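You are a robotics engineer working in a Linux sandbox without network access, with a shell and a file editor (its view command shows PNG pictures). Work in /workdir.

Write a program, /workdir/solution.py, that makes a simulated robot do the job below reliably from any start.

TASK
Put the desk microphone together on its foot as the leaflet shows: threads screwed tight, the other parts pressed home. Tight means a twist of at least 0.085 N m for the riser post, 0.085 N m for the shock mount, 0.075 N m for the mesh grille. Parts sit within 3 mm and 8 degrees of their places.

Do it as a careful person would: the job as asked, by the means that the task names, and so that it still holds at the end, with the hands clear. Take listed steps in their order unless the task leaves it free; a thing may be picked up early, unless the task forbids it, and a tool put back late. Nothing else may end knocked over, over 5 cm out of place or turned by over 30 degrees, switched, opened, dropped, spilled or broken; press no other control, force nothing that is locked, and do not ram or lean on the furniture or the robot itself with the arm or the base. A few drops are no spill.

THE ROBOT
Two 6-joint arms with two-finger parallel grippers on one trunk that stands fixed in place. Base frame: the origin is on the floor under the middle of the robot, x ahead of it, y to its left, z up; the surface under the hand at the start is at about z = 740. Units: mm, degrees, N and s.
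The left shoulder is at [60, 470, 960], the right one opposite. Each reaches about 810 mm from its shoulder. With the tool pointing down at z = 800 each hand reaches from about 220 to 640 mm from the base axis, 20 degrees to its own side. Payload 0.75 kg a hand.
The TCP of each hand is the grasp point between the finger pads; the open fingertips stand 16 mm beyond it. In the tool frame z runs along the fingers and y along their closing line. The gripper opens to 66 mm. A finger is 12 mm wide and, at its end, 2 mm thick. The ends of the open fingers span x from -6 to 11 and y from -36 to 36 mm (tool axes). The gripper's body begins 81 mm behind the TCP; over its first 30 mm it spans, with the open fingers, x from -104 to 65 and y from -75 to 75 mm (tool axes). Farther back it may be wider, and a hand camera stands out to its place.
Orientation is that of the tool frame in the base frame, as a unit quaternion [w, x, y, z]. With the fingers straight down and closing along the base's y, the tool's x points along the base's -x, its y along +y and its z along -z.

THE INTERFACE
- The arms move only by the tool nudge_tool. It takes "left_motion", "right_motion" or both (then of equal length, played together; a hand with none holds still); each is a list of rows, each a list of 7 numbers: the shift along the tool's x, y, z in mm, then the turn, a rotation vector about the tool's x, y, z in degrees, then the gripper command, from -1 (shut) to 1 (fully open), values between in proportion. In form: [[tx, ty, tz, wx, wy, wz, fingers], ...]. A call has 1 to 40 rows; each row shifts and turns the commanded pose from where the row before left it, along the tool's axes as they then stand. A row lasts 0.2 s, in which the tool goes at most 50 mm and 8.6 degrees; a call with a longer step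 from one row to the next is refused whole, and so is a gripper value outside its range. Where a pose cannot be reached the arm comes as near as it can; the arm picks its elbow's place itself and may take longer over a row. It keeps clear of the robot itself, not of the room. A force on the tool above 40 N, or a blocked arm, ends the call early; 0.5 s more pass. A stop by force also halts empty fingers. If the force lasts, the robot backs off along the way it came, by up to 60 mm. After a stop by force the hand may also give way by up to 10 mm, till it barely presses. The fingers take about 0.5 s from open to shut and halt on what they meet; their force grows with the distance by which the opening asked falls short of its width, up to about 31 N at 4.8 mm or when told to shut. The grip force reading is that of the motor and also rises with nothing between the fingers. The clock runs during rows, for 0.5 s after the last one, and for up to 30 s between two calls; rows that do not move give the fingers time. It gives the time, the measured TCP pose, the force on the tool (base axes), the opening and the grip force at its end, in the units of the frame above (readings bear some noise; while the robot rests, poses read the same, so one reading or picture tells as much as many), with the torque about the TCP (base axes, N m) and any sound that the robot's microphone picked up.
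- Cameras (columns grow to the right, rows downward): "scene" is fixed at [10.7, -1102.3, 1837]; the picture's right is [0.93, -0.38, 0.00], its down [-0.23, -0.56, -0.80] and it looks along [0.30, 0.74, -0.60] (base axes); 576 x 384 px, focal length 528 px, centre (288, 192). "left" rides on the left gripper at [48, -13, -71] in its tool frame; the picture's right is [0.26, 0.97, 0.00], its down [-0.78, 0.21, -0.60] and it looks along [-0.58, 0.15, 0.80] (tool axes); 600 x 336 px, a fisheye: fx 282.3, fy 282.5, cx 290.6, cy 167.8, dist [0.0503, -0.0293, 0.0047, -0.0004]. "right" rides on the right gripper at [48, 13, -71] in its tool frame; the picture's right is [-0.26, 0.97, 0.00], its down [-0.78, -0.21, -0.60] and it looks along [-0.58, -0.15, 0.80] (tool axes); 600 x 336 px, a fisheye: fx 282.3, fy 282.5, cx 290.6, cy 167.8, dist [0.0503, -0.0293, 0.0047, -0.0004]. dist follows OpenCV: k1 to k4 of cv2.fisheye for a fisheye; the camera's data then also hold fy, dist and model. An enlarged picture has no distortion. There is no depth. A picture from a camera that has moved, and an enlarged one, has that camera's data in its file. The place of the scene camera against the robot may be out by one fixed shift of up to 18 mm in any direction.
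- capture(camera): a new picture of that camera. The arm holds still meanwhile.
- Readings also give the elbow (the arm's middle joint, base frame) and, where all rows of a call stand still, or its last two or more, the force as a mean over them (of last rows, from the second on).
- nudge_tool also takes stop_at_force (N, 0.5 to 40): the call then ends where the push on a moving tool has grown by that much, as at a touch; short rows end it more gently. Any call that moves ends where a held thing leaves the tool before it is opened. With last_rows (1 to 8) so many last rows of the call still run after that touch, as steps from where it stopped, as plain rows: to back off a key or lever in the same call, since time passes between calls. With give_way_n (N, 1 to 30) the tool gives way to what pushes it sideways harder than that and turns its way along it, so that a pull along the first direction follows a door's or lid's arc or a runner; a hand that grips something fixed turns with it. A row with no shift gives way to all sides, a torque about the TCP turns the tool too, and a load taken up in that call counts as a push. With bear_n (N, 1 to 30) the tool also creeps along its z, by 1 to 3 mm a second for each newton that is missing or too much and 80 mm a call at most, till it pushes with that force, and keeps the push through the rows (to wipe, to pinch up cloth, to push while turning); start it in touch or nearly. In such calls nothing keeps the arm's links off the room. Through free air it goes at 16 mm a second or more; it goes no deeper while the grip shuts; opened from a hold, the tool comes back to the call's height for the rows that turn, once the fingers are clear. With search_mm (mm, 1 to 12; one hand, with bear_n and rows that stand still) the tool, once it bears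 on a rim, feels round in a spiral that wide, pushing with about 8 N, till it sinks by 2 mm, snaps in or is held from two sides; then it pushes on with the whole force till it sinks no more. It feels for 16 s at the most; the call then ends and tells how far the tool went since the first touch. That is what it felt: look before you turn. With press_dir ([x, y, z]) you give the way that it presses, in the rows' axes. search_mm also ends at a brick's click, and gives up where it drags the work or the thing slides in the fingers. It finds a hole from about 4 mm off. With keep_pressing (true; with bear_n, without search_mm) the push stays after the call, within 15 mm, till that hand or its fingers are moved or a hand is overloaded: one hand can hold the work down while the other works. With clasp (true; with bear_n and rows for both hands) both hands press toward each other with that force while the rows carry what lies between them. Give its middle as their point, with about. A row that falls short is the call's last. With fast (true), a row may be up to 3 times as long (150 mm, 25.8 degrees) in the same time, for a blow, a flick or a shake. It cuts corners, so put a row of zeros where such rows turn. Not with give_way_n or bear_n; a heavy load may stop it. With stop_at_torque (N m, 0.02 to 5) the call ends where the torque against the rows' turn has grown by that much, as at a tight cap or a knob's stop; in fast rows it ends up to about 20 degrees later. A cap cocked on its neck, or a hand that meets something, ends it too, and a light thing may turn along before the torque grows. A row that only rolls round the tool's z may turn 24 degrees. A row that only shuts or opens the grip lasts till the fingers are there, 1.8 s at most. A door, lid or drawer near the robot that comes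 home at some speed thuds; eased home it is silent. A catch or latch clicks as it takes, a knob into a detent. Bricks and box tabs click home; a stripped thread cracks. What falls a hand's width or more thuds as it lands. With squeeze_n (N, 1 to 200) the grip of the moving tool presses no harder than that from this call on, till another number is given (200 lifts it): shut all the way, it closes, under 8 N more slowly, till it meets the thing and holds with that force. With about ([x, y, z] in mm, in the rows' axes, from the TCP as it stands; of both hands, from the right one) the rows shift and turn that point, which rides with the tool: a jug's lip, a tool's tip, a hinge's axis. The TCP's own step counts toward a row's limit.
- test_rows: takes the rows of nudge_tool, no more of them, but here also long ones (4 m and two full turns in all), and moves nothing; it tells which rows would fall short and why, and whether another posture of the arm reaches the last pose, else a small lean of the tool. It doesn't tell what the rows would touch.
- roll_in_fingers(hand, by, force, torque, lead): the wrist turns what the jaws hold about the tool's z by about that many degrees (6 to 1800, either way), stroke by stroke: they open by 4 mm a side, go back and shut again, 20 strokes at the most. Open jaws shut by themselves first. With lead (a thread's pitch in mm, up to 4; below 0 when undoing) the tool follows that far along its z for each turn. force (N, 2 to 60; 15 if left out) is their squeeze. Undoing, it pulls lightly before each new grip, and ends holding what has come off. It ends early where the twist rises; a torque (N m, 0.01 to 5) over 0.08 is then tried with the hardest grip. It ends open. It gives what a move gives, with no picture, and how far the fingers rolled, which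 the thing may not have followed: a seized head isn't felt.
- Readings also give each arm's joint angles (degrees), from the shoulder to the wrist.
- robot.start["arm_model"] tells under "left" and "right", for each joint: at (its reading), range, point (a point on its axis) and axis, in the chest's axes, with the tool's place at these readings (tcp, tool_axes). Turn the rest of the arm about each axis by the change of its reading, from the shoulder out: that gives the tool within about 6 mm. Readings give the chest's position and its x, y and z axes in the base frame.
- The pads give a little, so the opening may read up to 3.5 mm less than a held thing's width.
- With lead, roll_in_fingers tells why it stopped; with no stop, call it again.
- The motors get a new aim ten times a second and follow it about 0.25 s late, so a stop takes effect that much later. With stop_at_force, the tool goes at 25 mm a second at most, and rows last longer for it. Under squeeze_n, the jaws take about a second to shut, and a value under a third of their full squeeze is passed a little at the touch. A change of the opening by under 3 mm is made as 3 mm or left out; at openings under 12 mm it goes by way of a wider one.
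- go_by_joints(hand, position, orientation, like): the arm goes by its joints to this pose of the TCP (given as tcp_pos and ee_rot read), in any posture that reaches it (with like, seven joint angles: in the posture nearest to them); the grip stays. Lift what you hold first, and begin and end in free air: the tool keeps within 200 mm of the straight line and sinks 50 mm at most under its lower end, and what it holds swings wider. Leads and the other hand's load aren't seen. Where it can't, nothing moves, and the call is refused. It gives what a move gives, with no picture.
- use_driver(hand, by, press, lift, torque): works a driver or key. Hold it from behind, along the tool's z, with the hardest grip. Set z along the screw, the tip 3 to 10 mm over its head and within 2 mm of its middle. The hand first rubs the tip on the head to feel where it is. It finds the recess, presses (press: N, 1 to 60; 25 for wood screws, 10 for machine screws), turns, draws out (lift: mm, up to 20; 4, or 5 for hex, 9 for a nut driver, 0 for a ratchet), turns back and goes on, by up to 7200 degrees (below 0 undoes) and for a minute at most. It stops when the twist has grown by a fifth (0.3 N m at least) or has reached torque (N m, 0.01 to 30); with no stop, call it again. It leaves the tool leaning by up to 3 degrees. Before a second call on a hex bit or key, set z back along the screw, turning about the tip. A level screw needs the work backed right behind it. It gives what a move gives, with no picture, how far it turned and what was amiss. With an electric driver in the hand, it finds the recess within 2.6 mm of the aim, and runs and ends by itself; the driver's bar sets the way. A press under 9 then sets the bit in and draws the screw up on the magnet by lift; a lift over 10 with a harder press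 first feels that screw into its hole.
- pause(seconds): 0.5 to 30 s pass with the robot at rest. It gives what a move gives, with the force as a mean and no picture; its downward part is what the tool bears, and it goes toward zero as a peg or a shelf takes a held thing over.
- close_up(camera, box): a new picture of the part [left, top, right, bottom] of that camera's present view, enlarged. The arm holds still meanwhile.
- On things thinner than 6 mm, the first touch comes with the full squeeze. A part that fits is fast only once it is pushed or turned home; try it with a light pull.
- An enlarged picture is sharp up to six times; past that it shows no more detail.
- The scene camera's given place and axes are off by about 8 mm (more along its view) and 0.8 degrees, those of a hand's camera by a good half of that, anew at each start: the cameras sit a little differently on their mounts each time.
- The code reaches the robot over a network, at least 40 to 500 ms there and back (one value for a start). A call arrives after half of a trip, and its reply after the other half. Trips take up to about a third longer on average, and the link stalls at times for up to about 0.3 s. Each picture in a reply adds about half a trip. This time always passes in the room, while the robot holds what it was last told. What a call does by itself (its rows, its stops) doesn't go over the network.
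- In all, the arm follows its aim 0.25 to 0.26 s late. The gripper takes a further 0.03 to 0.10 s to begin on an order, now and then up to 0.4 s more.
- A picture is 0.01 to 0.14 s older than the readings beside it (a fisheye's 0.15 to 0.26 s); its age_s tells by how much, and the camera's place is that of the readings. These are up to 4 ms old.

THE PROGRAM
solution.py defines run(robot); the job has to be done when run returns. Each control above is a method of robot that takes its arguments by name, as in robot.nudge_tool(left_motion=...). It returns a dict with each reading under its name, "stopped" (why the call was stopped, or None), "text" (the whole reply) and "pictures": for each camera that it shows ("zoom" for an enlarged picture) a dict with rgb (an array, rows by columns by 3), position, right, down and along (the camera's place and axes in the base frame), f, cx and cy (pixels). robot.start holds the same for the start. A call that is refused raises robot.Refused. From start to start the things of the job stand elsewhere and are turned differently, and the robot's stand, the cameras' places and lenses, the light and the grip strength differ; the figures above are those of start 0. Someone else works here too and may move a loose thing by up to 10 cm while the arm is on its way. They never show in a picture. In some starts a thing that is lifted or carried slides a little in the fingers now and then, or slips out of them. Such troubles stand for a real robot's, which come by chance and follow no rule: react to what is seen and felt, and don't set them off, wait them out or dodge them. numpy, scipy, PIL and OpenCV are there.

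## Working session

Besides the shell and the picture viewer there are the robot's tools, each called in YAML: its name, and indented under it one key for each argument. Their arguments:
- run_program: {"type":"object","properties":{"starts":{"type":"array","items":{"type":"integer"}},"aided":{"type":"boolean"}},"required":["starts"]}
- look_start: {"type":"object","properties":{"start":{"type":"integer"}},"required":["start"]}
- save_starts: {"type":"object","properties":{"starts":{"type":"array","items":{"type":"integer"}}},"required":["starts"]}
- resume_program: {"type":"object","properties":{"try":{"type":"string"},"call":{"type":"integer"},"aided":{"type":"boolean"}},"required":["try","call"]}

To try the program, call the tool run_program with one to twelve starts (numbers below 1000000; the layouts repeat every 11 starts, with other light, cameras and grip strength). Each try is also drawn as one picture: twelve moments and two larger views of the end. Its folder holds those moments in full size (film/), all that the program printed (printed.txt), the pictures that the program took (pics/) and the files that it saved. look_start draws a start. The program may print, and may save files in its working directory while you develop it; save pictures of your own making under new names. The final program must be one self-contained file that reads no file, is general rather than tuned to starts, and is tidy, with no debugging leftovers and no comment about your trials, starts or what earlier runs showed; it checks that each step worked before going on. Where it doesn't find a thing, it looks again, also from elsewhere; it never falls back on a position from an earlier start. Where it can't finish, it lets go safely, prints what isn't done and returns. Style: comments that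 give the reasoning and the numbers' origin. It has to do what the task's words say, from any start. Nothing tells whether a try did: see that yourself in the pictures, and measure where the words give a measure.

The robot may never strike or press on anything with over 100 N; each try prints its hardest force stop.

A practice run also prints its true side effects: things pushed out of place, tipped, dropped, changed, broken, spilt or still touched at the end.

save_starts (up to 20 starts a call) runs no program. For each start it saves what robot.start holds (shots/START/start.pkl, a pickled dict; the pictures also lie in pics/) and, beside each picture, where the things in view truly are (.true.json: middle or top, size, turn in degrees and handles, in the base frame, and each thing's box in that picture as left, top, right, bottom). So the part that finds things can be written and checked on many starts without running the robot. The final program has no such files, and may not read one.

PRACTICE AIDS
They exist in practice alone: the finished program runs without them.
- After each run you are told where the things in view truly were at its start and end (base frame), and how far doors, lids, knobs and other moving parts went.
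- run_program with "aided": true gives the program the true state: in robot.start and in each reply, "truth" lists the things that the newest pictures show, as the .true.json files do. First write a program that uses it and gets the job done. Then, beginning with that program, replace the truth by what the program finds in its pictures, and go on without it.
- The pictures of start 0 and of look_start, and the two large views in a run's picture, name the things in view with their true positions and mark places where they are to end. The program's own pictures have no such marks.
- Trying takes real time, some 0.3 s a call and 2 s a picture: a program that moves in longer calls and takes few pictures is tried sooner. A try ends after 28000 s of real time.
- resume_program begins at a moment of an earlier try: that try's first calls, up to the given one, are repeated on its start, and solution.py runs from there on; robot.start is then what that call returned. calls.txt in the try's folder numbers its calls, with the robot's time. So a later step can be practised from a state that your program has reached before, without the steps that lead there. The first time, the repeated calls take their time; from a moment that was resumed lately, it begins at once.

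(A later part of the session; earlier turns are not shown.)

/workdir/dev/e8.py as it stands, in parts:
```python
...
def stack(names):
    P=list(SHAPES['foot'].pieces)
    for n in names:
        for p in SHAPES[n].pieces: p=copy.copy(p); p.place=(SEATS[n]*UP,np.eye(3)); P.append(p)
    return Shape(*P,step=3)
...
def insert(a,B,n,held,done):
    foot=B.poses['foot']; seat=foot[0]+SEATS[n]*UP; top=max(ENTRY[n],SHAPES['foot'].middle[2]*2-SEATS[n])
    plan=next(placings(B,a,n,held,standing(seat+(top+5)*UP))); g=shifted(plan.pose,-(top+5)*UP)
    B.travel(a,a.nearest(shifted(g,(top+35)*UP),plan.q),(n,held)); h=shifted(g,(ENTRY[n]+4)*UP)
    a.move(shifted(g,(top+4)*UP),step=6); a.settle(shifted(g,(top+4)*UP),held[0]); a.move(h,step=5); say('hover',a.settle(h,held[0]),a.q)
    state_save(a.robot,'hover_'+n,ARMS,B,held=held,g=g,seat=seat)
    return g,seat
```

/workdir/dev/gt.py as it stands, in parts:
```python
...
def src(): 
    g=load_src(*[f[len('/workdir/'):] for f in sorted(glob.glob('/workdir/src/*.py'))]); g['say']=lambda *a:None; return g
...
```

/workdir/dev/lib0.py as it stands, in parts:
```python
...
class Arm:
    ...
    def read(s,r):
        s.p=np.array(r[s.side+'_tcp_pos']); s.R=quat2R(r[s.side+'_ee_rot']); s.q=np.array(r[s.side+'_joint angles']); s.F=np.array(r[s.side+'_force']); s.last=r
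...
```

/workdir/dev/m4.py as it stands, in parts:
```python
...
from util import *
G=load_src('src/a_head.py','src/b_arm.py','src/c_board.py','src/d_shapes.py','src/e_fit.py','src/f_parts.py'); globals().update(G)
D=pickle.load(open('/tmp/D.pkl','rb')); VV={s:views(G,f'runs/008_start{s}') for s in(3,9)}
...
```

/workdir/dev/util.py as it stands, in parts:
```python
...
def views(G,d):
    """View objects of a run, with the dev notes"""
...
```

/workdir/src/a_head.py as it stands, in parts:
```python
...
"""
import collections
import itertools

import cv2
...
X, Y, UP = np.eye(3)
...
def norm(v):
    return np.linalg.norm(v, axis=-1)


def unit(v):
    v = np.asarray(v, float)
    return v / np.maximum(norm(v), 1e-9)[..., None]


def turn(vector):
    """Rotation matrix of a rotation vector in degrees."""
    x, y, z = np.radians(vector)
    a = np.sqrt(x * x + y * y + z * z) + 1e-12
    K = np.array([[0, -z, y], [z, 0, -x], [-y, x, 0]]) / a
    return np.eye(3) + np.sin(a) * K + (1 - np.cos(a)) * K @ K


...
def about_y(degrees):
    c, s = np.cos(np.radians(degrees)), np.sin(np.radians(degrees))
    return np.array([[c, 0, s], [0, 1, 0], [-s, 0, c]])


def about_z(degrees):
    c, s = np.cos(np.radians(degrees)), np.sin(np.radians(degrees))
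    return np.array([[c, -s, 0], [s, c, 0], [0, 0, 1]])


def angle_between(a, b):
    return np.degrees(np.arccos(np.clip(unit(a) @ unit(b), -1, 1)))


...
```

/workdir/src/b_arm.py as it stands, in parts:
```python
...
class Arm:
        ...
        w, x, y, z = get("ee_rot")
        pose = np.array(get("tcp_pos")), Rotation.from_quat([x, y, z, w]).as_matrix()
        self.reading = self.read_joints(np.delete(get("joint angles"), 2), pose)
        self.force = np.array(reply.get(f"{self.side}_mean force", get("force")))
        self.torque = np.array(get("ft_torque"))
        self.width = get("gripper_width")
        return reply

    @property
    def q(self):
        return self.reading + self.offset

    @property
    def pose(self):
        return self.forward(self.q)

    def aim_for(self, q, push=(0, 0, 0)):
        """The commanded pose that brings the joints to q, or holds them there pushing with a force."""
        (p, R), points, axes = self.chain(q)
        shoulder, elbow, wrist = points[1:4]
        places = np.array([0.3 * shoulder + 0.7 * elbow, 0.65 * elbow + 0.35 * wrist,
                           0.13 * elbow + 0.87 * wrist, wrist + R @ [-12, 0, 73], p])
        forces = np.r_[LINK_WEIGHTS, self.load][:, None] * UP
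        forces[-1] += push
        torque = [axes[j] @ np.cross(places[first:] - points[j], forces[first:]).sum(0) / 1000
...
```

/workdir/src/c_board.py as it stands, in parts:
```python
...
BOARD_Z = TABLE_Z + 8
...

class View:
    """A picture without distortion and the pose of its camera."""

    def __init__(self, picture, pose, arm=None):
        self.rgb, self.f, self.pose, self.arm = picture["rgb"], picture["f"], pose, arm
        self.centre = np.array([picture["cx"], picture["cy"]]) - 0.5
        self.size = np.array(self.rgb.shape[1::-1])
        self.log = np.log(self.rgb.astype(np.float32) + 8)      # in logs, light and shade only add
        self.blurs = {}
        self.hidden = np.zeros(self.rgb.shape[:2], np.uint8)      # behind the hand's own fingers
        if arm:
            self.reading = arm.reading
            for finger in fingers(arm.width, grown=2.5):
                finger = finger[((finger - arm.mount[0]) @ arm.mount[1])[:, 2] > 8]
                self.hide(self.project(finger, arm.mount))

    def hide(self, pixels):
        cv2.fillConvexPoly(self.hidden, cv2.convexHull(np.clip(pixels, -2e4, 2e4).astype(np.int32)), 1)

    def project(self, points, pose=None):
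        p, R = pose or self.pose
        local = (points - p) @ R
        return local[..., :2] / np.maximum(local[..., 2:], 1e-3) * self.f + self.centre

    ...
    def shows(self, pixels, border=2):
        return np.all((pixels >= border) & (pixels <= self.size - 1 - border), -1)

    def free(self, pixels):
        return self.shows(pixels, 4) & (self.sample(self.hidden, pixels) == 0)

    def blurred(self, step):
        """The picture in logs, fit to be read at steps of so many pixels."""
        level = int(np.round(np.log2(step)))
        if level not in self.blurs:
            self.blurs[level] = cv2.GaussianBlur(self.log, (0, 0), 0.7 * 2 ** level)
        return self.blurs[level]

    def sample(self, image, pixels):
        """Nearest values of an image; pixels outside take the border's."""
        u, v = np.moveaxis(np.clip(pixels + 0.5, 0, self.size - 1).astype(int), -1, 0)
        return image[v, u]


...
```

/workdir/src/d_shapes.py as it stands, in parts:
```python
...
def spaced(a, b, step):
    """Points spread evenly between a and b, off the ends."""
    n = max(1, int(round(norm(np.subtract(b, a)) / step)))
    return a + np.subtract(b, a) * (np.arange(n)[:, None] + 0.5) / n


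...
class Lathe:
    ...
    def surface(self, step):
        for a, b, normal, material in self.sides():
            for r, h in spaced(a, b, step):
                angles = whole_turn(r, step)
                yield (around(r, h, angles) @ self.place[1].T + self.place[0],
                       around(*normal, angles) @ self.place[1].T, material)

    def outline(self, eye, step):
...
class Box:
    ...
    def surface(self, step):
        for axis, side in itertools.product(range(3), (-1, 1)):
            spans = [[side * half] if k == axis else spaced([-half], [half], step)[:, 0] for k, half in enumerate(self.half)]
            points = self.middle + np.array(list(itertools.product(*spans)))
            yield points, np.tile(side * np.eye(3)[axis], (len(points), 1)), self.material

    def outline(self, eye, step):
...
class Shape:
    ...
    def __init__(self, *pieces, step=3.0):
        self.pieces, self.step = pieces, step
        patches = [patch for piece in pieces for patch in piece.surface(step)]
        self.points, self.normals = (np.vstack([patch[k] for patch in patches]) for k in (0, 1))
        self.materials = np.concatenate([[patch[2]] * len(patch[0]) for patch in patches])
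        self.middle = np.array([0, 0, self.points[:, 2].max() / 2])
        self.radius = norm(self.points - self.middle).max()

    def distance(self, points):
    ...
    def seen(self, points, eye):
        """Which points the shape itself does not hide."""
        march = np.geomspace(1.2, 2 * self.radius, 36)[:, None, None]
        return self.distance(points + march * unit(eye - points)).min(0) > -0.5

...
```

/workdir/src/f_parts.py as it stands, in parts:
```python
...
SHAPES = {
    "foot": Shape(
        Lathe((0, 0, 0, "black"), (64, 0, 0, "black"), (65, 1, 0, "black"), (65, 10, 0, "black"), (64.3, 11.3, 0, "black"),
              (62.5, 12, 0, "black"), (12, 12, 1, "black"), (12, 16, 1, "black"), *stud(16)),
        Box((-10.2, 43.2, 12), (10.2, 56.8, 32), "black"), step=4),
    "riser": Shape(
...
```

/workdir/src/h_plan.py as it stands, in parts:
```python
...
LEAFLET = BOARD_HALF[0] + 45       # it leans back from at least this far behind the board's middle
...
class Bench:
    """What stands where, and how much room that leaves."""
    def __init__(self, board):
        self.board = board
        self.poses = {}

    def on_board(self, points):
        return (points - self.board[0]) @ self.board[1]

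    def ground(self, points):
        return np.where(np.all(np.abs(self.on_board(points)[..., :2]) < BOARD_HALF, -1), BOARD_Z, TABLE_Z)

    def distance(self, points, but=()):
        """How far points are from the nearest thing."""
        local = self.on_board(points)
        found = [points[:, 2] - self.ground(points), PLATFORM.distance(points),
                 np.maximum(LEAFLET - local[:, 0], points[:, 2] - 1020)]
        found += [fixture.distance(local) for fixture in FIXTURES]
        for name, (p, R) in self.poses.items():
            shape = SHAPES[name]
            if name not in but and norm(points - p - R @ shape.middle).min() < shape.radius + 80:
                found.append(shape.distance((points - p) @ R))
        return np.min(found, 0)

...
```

```bash
cd /workdir && cat > /tmp/col.py <<'E'
import sys; sys.path.insert(0,'/workdir/dev')
from gt import *
G=src(); globals().update({k:v for k,v in G.items() if not k.startswith('__')}); GT=pickle.load(open('dev/gt.pkl','rb'))
M=np.array([[1/3,1/3,1/3],[1,0,-1],[-.5,1,-.5]]).T
D=collections.defaultdict(list)
for s in range(11,22):
    d=f'runs/013_start{s}'; V=views(G,d); board=pickle.load(open(d+'/cal.pkl','rb'))[0]; B=Bench(board); B.poses={n:v[0] for n,v in GT[s].items()}
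    g=np.array([[x,y,0.] for x in range(-300,126,6) for y in range(-380,381,6)])@board[1].T+board[0]; g[:,2]=B.ground(g); on=g[:,2]>744
    dist=np.min([SHAPES[n].distance((g-p)@R) for n,(p,R) in B.poses.items()],0)
    for side in('left','right'):
        W=[v for v in V if v.arm.side==side]; S=[]
        for v in W:
            px=v.project(g); ok=v.free(px)&on&(dist>40)&(norm(g-v.pose[0])<420)
            if ok.sum()>30: S.append(np.median(v.sample(v.blurred(1),px[ok])@M,0))
        w=np.median(S,0); print(s,side,w,np.std(S,0))
        for v in W:
            px=v.project(g); ok=v.free(px)&(norm(g-v.pose[0])<420); F=v.blurred(1)@M-w
            D['board'].append(v.sample(F,px[ok&on&(dist>45)])); D['table'].append(v.sample(F,px[ok&~on&(dist>45)&(g[:,1]<290)&(g[:,0]>250)]))
            for n,(p,R) in B.poses.items():
                sh=SHAPES[n]
                if norm(p-v.pose[0])>380 or GT[s][n][1]<.38: continue
                eye=(v.pose[0]-p)@R; k=((unit(eye-sh.points)*sh.normals).sum(1)>0.4); k[k]=sh.seen(sh.points[k],eye); px=v.project(sh.points@R.T+p); k&=v.free(px)
                for m in set(sh.materials): D[n+'.'+m].append(v.sample(F,px[k&(sh.materials==m)]))
D={k:np.vstack(v) for k,v in D.items()}; pickle.dump(D,open('/tmp/col.pkl','wb'))
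for k,v in sorted(D.items()):
    if len(v)>50: print('%-15s %7d'%(k,len(v)),*np.percentile(v,[10,50,90],0).T)
E
python3 /tmp/col.py
```

```text
11 left [5.2  0.18 0.05] [0.05 0.   0.  ]
11 right [5.2  0.28 0.05] [0.08 0.01 0.  ]
12 left [5.07 0.29 0.05] [0.05 0.01 0.  ]
12 right [5.09 0.37 0.04] [0.08 0.01 0.  ]
13 left [5.13 0.26 0.05] [0.05 0.   0.  ]
13 right [5.11 0.28 0.04] [0.05 0.01 0.  ]
14 left [4.96 0.34 0.08] [0.05 0.   0.  ]
14 right [5.17 0.39 0.06] [0.08 0.01 0.  ]
15 left [5.05 0.28 0.05] [0.03 0.   0.  ]
15 right [5.02 0.22 0.05] [0.05 0.01 0.  ]
16 left [5.15 0.22 0.03] [0.06 0.   0.  ]
16 right [5.28 0.17 0.04] [0.04 0.   0.  ]
17 left [5.23 0.32 0.05] [0.04 0.   0.  ]
17 right [5.04 0.29 0.06] [0.06 0.   0.  ]
18 left [5.1  0.23 0.06] [0.05 0.01 0.  ]
18 right [5.03 0.28 0.04] [0.05 0.01 0.  ]
19 left [5.32 0.29 0.03] [0.05 0.   0.  ]
19 right [5.19 0.34 0.04] [0.02 0.   0.  ]
20 left [4.98 0.37 0.05] [0.03 0.   0.  ]
20 right [5.   0.32 0.05] [0.05 0.01 0.  ]
21 left [5.03 0.26 0.05] [0.04 0.   0.  ]
21 right [5.06 0.24 0.05] [0.04 0.01 0.  ]
board             99030 [-0.1  -0.    0.07] [-0.01 -0.    0.02] [-0.01  0.    0.01]
body.black         1353 [-2.1  -1.29 -0.98] [-0.11  0.26  0.85] [-0.04  0.04  0.16]
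body.gold          2895 [-0.99 -0.77 -0.47] [0.51 0.92 1.14] [0.11 0.25 0.32]
body.satin        24023 [-0.55 -0.38  0.09] [0.13 0.29 0.41] [0.04 0.06 0.09]
capsule.gold      11612 [-0.83 -0.66 -0.24] [0.44 1.12 1.33] [0.13 0.38 0.45]
capsule.white     12210 [-0.45 -0.15  0.12] [-0.1  -0.03  0.14] [-0.02 -0.    0.03]
filter.black      20488 [-1.46 -1.01 -0.64] [-0.25 -0.21 -0.01] [-0.06 -0.04 -0.  ]
filter.steel       1447 [-0.47 -0.32 -0.21] [-0.15 -0.11 -0.01] [-0.03 -0.02 -0.  ]
foam.orange       19416 [-0.88 -0.52 -0.3 ] [0.54 0.88 1.21] [-0.02  0.06  0.2 ]
foot.black        80462 [-1.3  -0.99 -0.83] [-0.23 -0.21 -0.12] [-0.06 -0.04 -0.02]
foot.steel         1243 [-0.64 -0.25  0.16] [-0.25 -0.18 -0.12] [-0.04 -0.03 -0.01]
grille.black       2099 [-1.65 -0.63 -0.09] [-0.24 -0.19 -0.02] [-0.05 -0.03 -0.  ]
grille.mesh        9674 [-0.64 -0.35 -0.12] [-0.22 -0.19 -0.08] [-0.04 -0.03 -0.02]
grille.steel       2490 [-0.56 -0.33  0.06] [-0.22 -0.11  0.04] [-0.04 -0.02  0.  ]
mount.black       24669 [-2.42 -1.44 -1.09] [-0.25 -0.2   0.01] [-0.08 -0.04 -0.01]
mount.red          1244 [-1.8  -1.   -0.39] [-0.08  0.06  0.65] [-0.26 -0.04 -0.01]
riser.black         277 [-2.16 -1.44 -0.56] [-0.16  0.    0.22] [-0.04 -0.    0.04]
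riser.steel       17317 [-0.62 -0.4  -0.06] [-0.2  -0.05  0.04] [-0.03 -0.01  0.01]
table            101260 [-0.18 -0.07  0.02] [0.14 0.18 0.22] [0.02 0.03 0.04]
```

```bash
cd /workdir && cat > src/g_search.py <<'E'
# ---------------------------------------------------------------------------------------------
# Searching pictures for a part whose place is unknown, or known only roughly
# ---------------------------------------------------------------------------------------------

# Brightness, warmth and greenness of a colour in logs. They are taken against the board's colour
# in the same camera, which cancels the light and the camera's cast.
TO_TONES = np.array([[1 / 3, 1 / 3, 1 / 3], [1, 0, -1], [-0.5, 1, -0.5]], np.float32).T
# Their mean and spread for each material, measured in pictures under a dozen different lights.
TONES = {"black": ((-1.3, -0.18, -0.04), (0.5, 0.09, 0.03)), "steel": ((-0.35, -0.12, -0.02), (0.27, 0.08, 0.02)),
         "satin": ((-0.35, 0.3, 0.06), (0.25, 0.11, 0.025)), "gold": ((-0.65, 1.0, 0.33), (0.25, 0.3, 0.1)),
         "white": ((-0.15, -0.03, 0), (0.22, 0.08, 0.02)), "orange": ((-0.55, 0.9, 0.07), (0.25, 0.26, 0.08))}
# The same for the board and the table, in the light and in the shade.
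BACKDROP = [((0, 0, 0), (0.08, 0.02, 0.012)), ((-0.25, 0.03, 0.005), (0.2, 0.035, 0.015)),
            ((-0.07, 0.18, 0.03), (0.09, 0.04, 0.012)), ((-0.3, 0.2, 0.035), (0.2, 0.05, 0.015))]
SPREADS = (3.0, 1.3)               # mm by which edges are smeared for the rough and the fine search


def board_tone(views, board):
    grid = board[0] + np.array([[x, y, 0] for x in range(-120, 121, 8) for y in range(-240, 241, 8)]) @ board[1].T
    pixels = [(view, view.project(grid)) for view in views]
    return np.median(np.vstack([view.sample(view.log, at[view.free(at)]) for view, at in pixels]), 0) @ TO_TONES


class Clues:
    """A view at half its size, as how much each pixel looks like each material and like an edge."""

    def __init__(self, view):
        self.view = view
        tones = view.log @ TO_TONES - view.arm.tone.astype(np.float32)
        small = cv2.pyrDown(tones)
        odds = lambda mean, spread: np.exp(-0.5 * (((small - np.float32(mean)) / np.float32(spread)) ** 2).sum(-1)) / np.prod(spread)
        other = 3 + 2 * sum(odds(*tone) for tone in BACKDROP)      # 3: the odds of any odd colour
        self.colour = np.stack([1 - other / (other + odds(*tone)) for tone in TONES.values()], -1).astype(np.float16)

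        def slope(blur):
            """The gradient with its angle doubled, so that both signs of an edge are the same."""
            smooth = cv2.GaussianBlur(tones * np.float32([1, 1.2, 1.4]), (0, 0), blur)
            squared = ((cv2.Sobel(smooth, -1, 1, 0) + 1j * cv2.Sobel(smooth, -1, 0, 1)) ** 2).sum(-1) / 64
            return squared, np.sqrt(np.abs(squared))

        squared, fine = slope(1.2)
        sharp = np.maximum(fine - 1.2 * slope(3.5)[1], 0) ** 2      # a shadow's rim is as steep at both blurs
        edge = squared / (fine ** 2 + 1e-9) * sharp / (sharp + 0.012 ** 2)
        edge = cv2.pyrDown(np.dstack([edge.real, edge.imag]))
        scale = view.f / 2 / max(view.distance, 120)
        self.edges = [np.clip(cv2.GaussianBlur(edge, (0, 0), s * scale) * np.hypot(1, 1.4 * s * scale), -1, 1).astype(np.float16)
                      for s in SPREADS]
        self.usable = view.hidden[::2, ::2] == 0
        self.usable[[0, -1]] = self.usable[:, [0, -1]] = False

    def index(self, pixels):
        u, v = np.moveaxis(np.clip(pixels / 2 + 0.5, 0, np.array(self.usable.shape[::-1]) - 1).astype(np.int32), -1, 0)
        return v, u


def likeness(shape, middles, axes, clues, usable, level):
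    """How well many poses of a shape, given by its middle and axes, explain the views: the share
    of its lines that lie on edges plus the share of its surface that has its colour."""
    sums, weights = np.zeros((2, len(middles))), np.full((2, len(middles)), 0.3)      # little seen, little believed
    for clue, free in zip(clues, usable):
        view = clue.view
        sight = view.pose[0] - middles
        near = np.flatnonzero(view.shows(view.project(middles), -20) & (norm(sight) < 480))
        if not len(near):
            continue
        R, points, materials = shape.aspects(axes[near], unit(sight[near]))
        pixels = view.project(points @ R.transpose(0, 2, 1) + middles[near, None])
        lines, ends, faces = np.split(pixels, 3, 1)
        along = (ends - lines) @ [1, 1j]
        along = along ** 2 / (np.abs(along) ** 2 + 1e-9)
        lines, faces = clue.index(lines), clue.index(faces)
        edge = clue.edges[level][lines]
        found = -edge[..., 0] * along.real - edge[..., 1] * along.imag, clue.colour[(*faces, materials)]
        closeness = np.minimum(1, 250 / norm(sight[near])) ** 2
        for k, seen in enumerate((free[lines], free[faces])):
            sums[k, near] += closeness * (found[k] * seen).mean(1)
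            weights[k, near] += closeness * seen.mean(1)
    return (sums / weights).T @ [1, 0.6]


def resting_axes(name):
    """The ways a part may come to rest on a flat top."""
    tilts = {"foot": (0,), "filter": (90,), "mount": (0, 57, 180)}.get(name, (0, 90, 180))
    return np.array([about_z(yaw) @ turn([tilt, 0, 0]) for tilt in tilts
                     for yaw in (range(0, 360, 15) if tilt % 180 or name == "foot" else [0])])


def search(bench, name, views, near=None, within=0.0):
    """The likeliest pose of a part, anywhere or within some distance of a point, and its score."""
    shape = bench.shapes[name]
    clues = [view.clues for view in views]
    # What other parts cover, or hide, neither speaks for this one nor against it.
    usable = [clue.usable & ~bench.covered(clue.view, but=name)[::2, ::2] for clue in clues]
    pitch = 4 if 0 < within < 30 else 6
    spots = np.array([[x, y, 0.0] for x in range(200, 760, pitch) for y in range(-460, 461, pitch)])
    spots = spots[(bench.on_board(spots)[:, 0] < LEAFLET) & (True if near is None else norm((spots - near)[:, :2]) < within)]
    spots[:, 2] = bench.ground(spots)
    # Only places that show one of the part's telling colours are worth trying.
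    telling = [k for k, material in enumerate(TONES) if material in TELLING[name]]
    votes, counts = np.zeros(len(spots)), np.full(len(spots), 0.5)
    for clue, free in zip(clues, usable):
        at = clue.index(clue.view.project(spots + 15 * UP))
        seen = free[at] & (norm(spots - clue.view.pose[0]) < 480)
        votes += seen * cv2.blur(clue.colour[..., telling].max(-1).astype(np.float32), (7, 7))[at]
        counts += seen
    promise = votes / counts
    spots = spots[np.argsort(-promise)[:700 if name in ("foot", "filter") else 350]]
    axes = resting_axes(name)
    hull = shape.points[::len(shape.points) // 200] - shape.middle
    middles = (spots[:, None] - (axes[:, 2] @ hull.T).min(1)[:, None] * UP).reshape(-1, 3)
    axes = np.tile(axes, (len(spots), 1, 1))
    scores = np.concatenate([likeness(shape, middles[i:i + 2000], axes[i:i + 2000], clues, usable, 0)
                             for i in range(0, len(axes), 2000)] or [[]])
    # The best few that differ are shaken into place, which also finds a part that leans on an edge.
    chance = np.random.default_rng(0)
    found = []
    for _ in range(min(6, len(scores))):
        best = scores.argmax()
        middle, R = middles[best], axes[best]
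        scores[(norm(middles - middle) < 12) & (norm(axes - R).max(1) < 0.7)] = -1
        for size in np.geomspace(4, 0.6, 9):
            steps = chance.normal(size=(2, 90, 3)) * size * (np.arange(90) > 0)[:, None]
            tried = middle + steps[0], Rotation.from_rotvec(1.4 * steps[1] / shape.radius).as_matrix() @ R
            points = tried[0][:, None] + hull @ tried[1].transpose(0, 2, 1)
            gap = (points[..., 2] - bench.ground(points)).min(1)
            afloat = np.maximum(0, gap - (12 if name == "filter" else 2))      # the filter has its rests
            score = likeness(shape, *tried, clues, usable, int(size < 1.8)) - 0.02 * (afloat + np.maximum(0, -2 - gap))
            middle, R = (each[score.argmax()] for each in tried)
        found.append((score.max(), (middle - R @ shape.middle, R)))
    score, pose = max(found, key=lambda item: item[0], default=(0.0, None))
    return pose, score
E
python3 - <<'E'
s=open('src/d_shapes.py').read()
s=s.replace('''        self.materials = np.concatenate([[patch[2]] * len(patch[0]) for patch in patches])
        self.middle = np.array([0, 0, self.points[:, 2].max() / 2])
        self.radius = norm(self.points - self.middle).max()
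''','''        self.materials = np.concatenate([[list(TONES).index(patch[2])] * len(patch[0]) for patch in patches])
        self.middle = self.points.mean(0) * UP
        self.radius = norm(self.points - self.middle).max()
        self.height = self.points[:, 2].max()
        self.round = all(isinstance(piece, Lathe) for piece in pieces)
        self.known_aspects = {}
''')
s+='''
    def aspect(self, down, side, count=36):
        """A few of the lines and faces that show from afar in a direction, about the shape's middle:
        points on the lines, points a bit farther along them, points on the faces, their materials."""
        if (down, side) not in self.known_aspects:
            eye = self.middle + about_z(side) @ about_y(down) @ (280 * UP)
            lines, along = self.outline(eye)
            facing = (unit(eye - self.points) * self.normals).sum(1)
            facing = np.where(facing > 0.3, facing * self.seen(self.points, eye), 0).cumsum()
            faces = np.searchsorted(facing, spaced([0], facing[-1:], facing[-1] / count)[:, 0])
            few = np.linspace(0, len(lines) - 1, count).astype(int)
            points = np.vstack([lines[few], lines[few] + along[few], self.points[faces]]) - self.middle
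            self.known_aspects[down, side] = points, self.materials[faces]
        return self.known_aspects[down, side]

    def aspects(self, axes, sights):
        """The aspects of many poses at once, in steps of 10 degrees. A round shape is first turned to face the eye."""
        x, y, z = np.einsum("nij,ni->jn", axes, sights)
        down, side = np.arccos(np.clip(z, -1, 1)), np.arctan2(y, x)
        if self.round:
            axes, side = axes @ Rotation.from_rotvec(side[:, None] * UP).as_matrix(), 0 * side
        cells, which = np.unique(np.degrees(down) // 10 * 12 + np.round(np.degrees(side) / 30) % 12, return_inverse=True)
        points, materials = zip(*(self.aspect(cell // 12 * 10 + 5, cell % 12 * 30) for cell in cells))
        return axes, np.array(points)[which], np.array(materials)[which]
'''
open('src/d_shapes.py','w').write(s)
g=open('src/g_search.py').read()
i,j=g.index("# Brightness, warmth"),g.index("SPREADS =")
block=g[i:j]; g=g[:i]+g[j:]
open('src/g_search.py','w').write(g)
f=open('src/f_parts.py').read().replace('"mesh"','"steel"').replace('"red"','"black"')
f=block+"\n"+f+'''TELLING = {"foot": ["black"], "foam": ["orange"], "filter": ["black"], "mount": ["black"], "body": ["satin", "gold"],
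           "capsule": ["gold"], "grille": ["steel"], "riser": ["steel"]}      # large parts first: they may hide or mimic small ones
'''
open('src/f_parts.py','w').write(f)
c=open('src/c_board.py').read()
c=c.replace('''        self.log = np.log(self.rgb.astype(np.float32) + 8)      # in logs, light and shade only add
        self.blurs = {}
''','''        self.distance = (pose[0][2] - BOARD_Z) / max(-pose[1][2, 2], 0.6)      # to what it shows, roughly
        self.blur = None, None
''')
c=c.replace('''    def hide(self, pixels):''','''    @property
    def log(self):
        return np.log(self.rgb.astype(np.float32) + 8)      # in logs, light and shade only add

    @functools.cached_property
    def clues(self):
        return Clues(self)

    def hide(self, pixels):''')
c=c.replace('''        if level not in self.blurs:
            self.blurs[level] = cv2.GaussianBlur(self.log, (0, 0), 0.7 * 2 ** level)
        return self.blurs[level]''','''        if level != self.blur[0]:
            self.blur = level, cv2.GaussianBlur(self.log, (0, 0), 0.7 * 2 ** level)
        return self.blur[1]''')
open('src/c_board.py','w').write(c)
a=open('src/a_head.py').read().replace("import collections\n","import collections\nimport functools\n"); open('src/a_head.py','w').write(a)
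h=open('src/h_plan.py').read()
h=h.replace("        self.poses = {}\n","        self.shapes, self.poses = dict(SHAPES), {}\n")
h=h.replace('''    def distance(self, points, but=()):''','''    def middle(self, name):
        return self.poses[name][0] + self.poses[name][1] @ self.shapes[name].middle

    def covered(self, view, but, nearer_than=np.inf):
        """The pixels of a view that the other parts take up."""
        mask = np.zeros(view.rgb.shape[:2], np.uint8)
        for name, (p, R) in self.poses.items():
            if name != but and norm(self.middle(name) - view.pose[0]) < nearer_than:
                for points in self.shapes[name].lumps:
                    points = points @ R.T + p
                    if ((points - view.pose[0]) @ view.pose[1][:, 2]).min() > 10:
                        fill(mask, view.project(points))
        return cv2.dilate(mask, np.ones((7, 7))) > 0

    def distance(self, points, but=()):''')
h=h.replace("            shape = SHAPES[name]\n            if name not in but","            shape = self.shapes[name]\n            if name not in but")
open('src/h_plan.py','w').write(h)
c=open('src/c_board.py').read()
c=c.replace('''    def hide(self, pixels):
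        cv2.fillConvexPoly(self.hidden, cv2.convexHull(np.clip(pixels, -2e4, 2e4).astype(np.int32)), 1)

''','').replace("self.hide(self.project(finger, arm.mount))","fill(self.hidden, self.project(finger, arm.mount))")
c=c.replace('''class View:''','''def fill(mask, pixels):
    cv2.fillConvexPoly(mask, cv2.convexHull(np.clip(pixels, -2e4, 2e4).astype(np.int32)), 1)


class View:''')
open('src/c_board.py','w').write(c)
s=open('src/d_shapes.py').read()
s=s.replace('''        self.middle = self.points.mean(0) * UP
''','''        self.lumps = [np.vstack([patch[0] for patch in piece.surface(step)]) for piece in pieces]      # nearly convex
        self.middle = self.points.mean(0) * UP
''')
open('src/d_shapes.py','w').write(s)
E
cat > dev/ts.py <<'E'
import sys,time; sys.path.insert(0,'/workdir/dev')
from gt import *
G=src(); globals().update({k:v for k,v in G.items() if not k.startswith('__')}); GT=pickle.load(open('dev/gt.pkl','rb'))
for s in map(int,sys.argv[1:]):
    d=f'runs/013_start{s}'; V=views(G,d); board=pickle.load(open(d+'/cal.pkl','rb'))[0]; B=Bench(board); t0=time.time()
    for side in('left','right'):
        W=[v for v in V if v.arm.side==side]; t=board_tone(W[:8],board)
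        for v in W: v.arm.tone=t
    for v in V: v.clues
    line='%d (%.1fs)'%(s,time.time()-t0); t0=time.time()
    for n in TELLING:
        P,sc=search(B,n,V); g=GT[s][n][0]; sh=SHAPES[n]; B.poses[n]=P
        e=norm(P[0]+P[1]@sh.middle-g[0]-g[1]@sh.middle); a=angle_between(P[1][:,2],g[1][:,2]) if n!='foot' else angle_between(P[1][:,1],g[1][:,1])
        line+=' %s %.2f %.0f/%.0f%s'%(n[:4],sc,e,a,'!!' if e>5 or a>12 else '')
    print(line,'%.1fs'%(time.time()-t0),flush=True)
E
export OMP_NUM_THREADS=1 OPENBLAS_NUM_THREADS=1; (python3 dev/ts.py 11 12 13 14 15 16 > /tmp/a.txt 2>&1 & python3 dev/ts.py 17 18 19 20 21 >/tmp/b.txt 2>&1; wait); cat /tmp/a.txt /tmp/b.txt
```

```text
11 (3.7s) foot 1.22 1/1 foam 1.06 1/0 filt 1.17 2/1 moun 1.02 3/8 body 1.10 1/0 caps 0.99 0/3 gril 0.99 341/119!! rise 0.92 400/41!! 28.3s
12 (3.8s) foot 1.11 0/1 foam 1.02 1/6 filt 1.13 1/1 moun 1.23 2/6 body 0.94 1/2 caps 0.96 1/5 gril 0.83 11/112!! rise 0.75 107/46!! 30.7s
13 (6.4s) foot 1.16 1/2 foam 1.05 1/1 filt 1.08 2/1 moun 1.26 1/2 body 1.05 0/2 caps 0.89 1/2 gril 0.97 1/2 rise 0.76 312/153!! 72.9s
14 (7.2s) foot 1.15 1/2 foam 1.16 1/1 filt 1.14 1/0 moun 1.23 0/1 body 0.99 0/0 caps 1.06 1/4 gril 0.95 1/4 rise 0.79 1/1 65.5s
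15 (7.4s) foot 1.23 0/1 foam 1.17 1/0 filt 1.17 1/1 moun 1.24 0/0 body 0.99 1/0 caps 0.99 0/3 gril 0.90 636/98!! rise 0.84 241/73!! 63.4s
16 (7.7s) foot 1.16 0/1 foam 1.02 1/1 filt 1.17 1/0 moun 1.21 0/2 body 1.15 1/2 caps 0.92 0/1 gril 0.91 1/1 rise 0.80 425/61!! 67.3s
17 (4.1s) foot 1.12 1/38!! foam 1.08 0/1 filt 1.22 0/0 moun 1.23 0/1 body 1.05 1/1 caps 1.00 1/6 gril 0.97 390/58!! rise 0.85 256/73!! 33.8s
18 (4.5s) foot 1.14 1/1 foam 1.18 1/1 filt 1.12 2/2 moun 1.24 0/1 body 1.08 1/0 caps 1.05 1/3 gril 0.88 2/1 rise 0.77 454/36!! 45.4s
19 (5.8s) foot 1.15 0/0 foam 0.99 2/4 filt 1.15 1/0 moun 1.21 1/2 body 1.18 0/1 caps 0.92 1/4 gril 1.01 1/1 rise 0.83 411/154!! 65.7s
20 (7.9s) foot 1.13 2/0 foam 1.04 1/1 filt 1.17 1/0 moun 1.22 1/2 body 1.08 1/1 caps 1.12 0/4 gril 1.01 1/2 rise 0.78 0/1 73.7s
21 (7.1s) foot 1.18 1/1 foam 1.14 0/1 filt 1.15 3/1 moun 1.23 0/1 body 1.12 1/0 caps 0.99 0/4 gril 1.00 0/3 rise 0.73 1/1 74.4s
```

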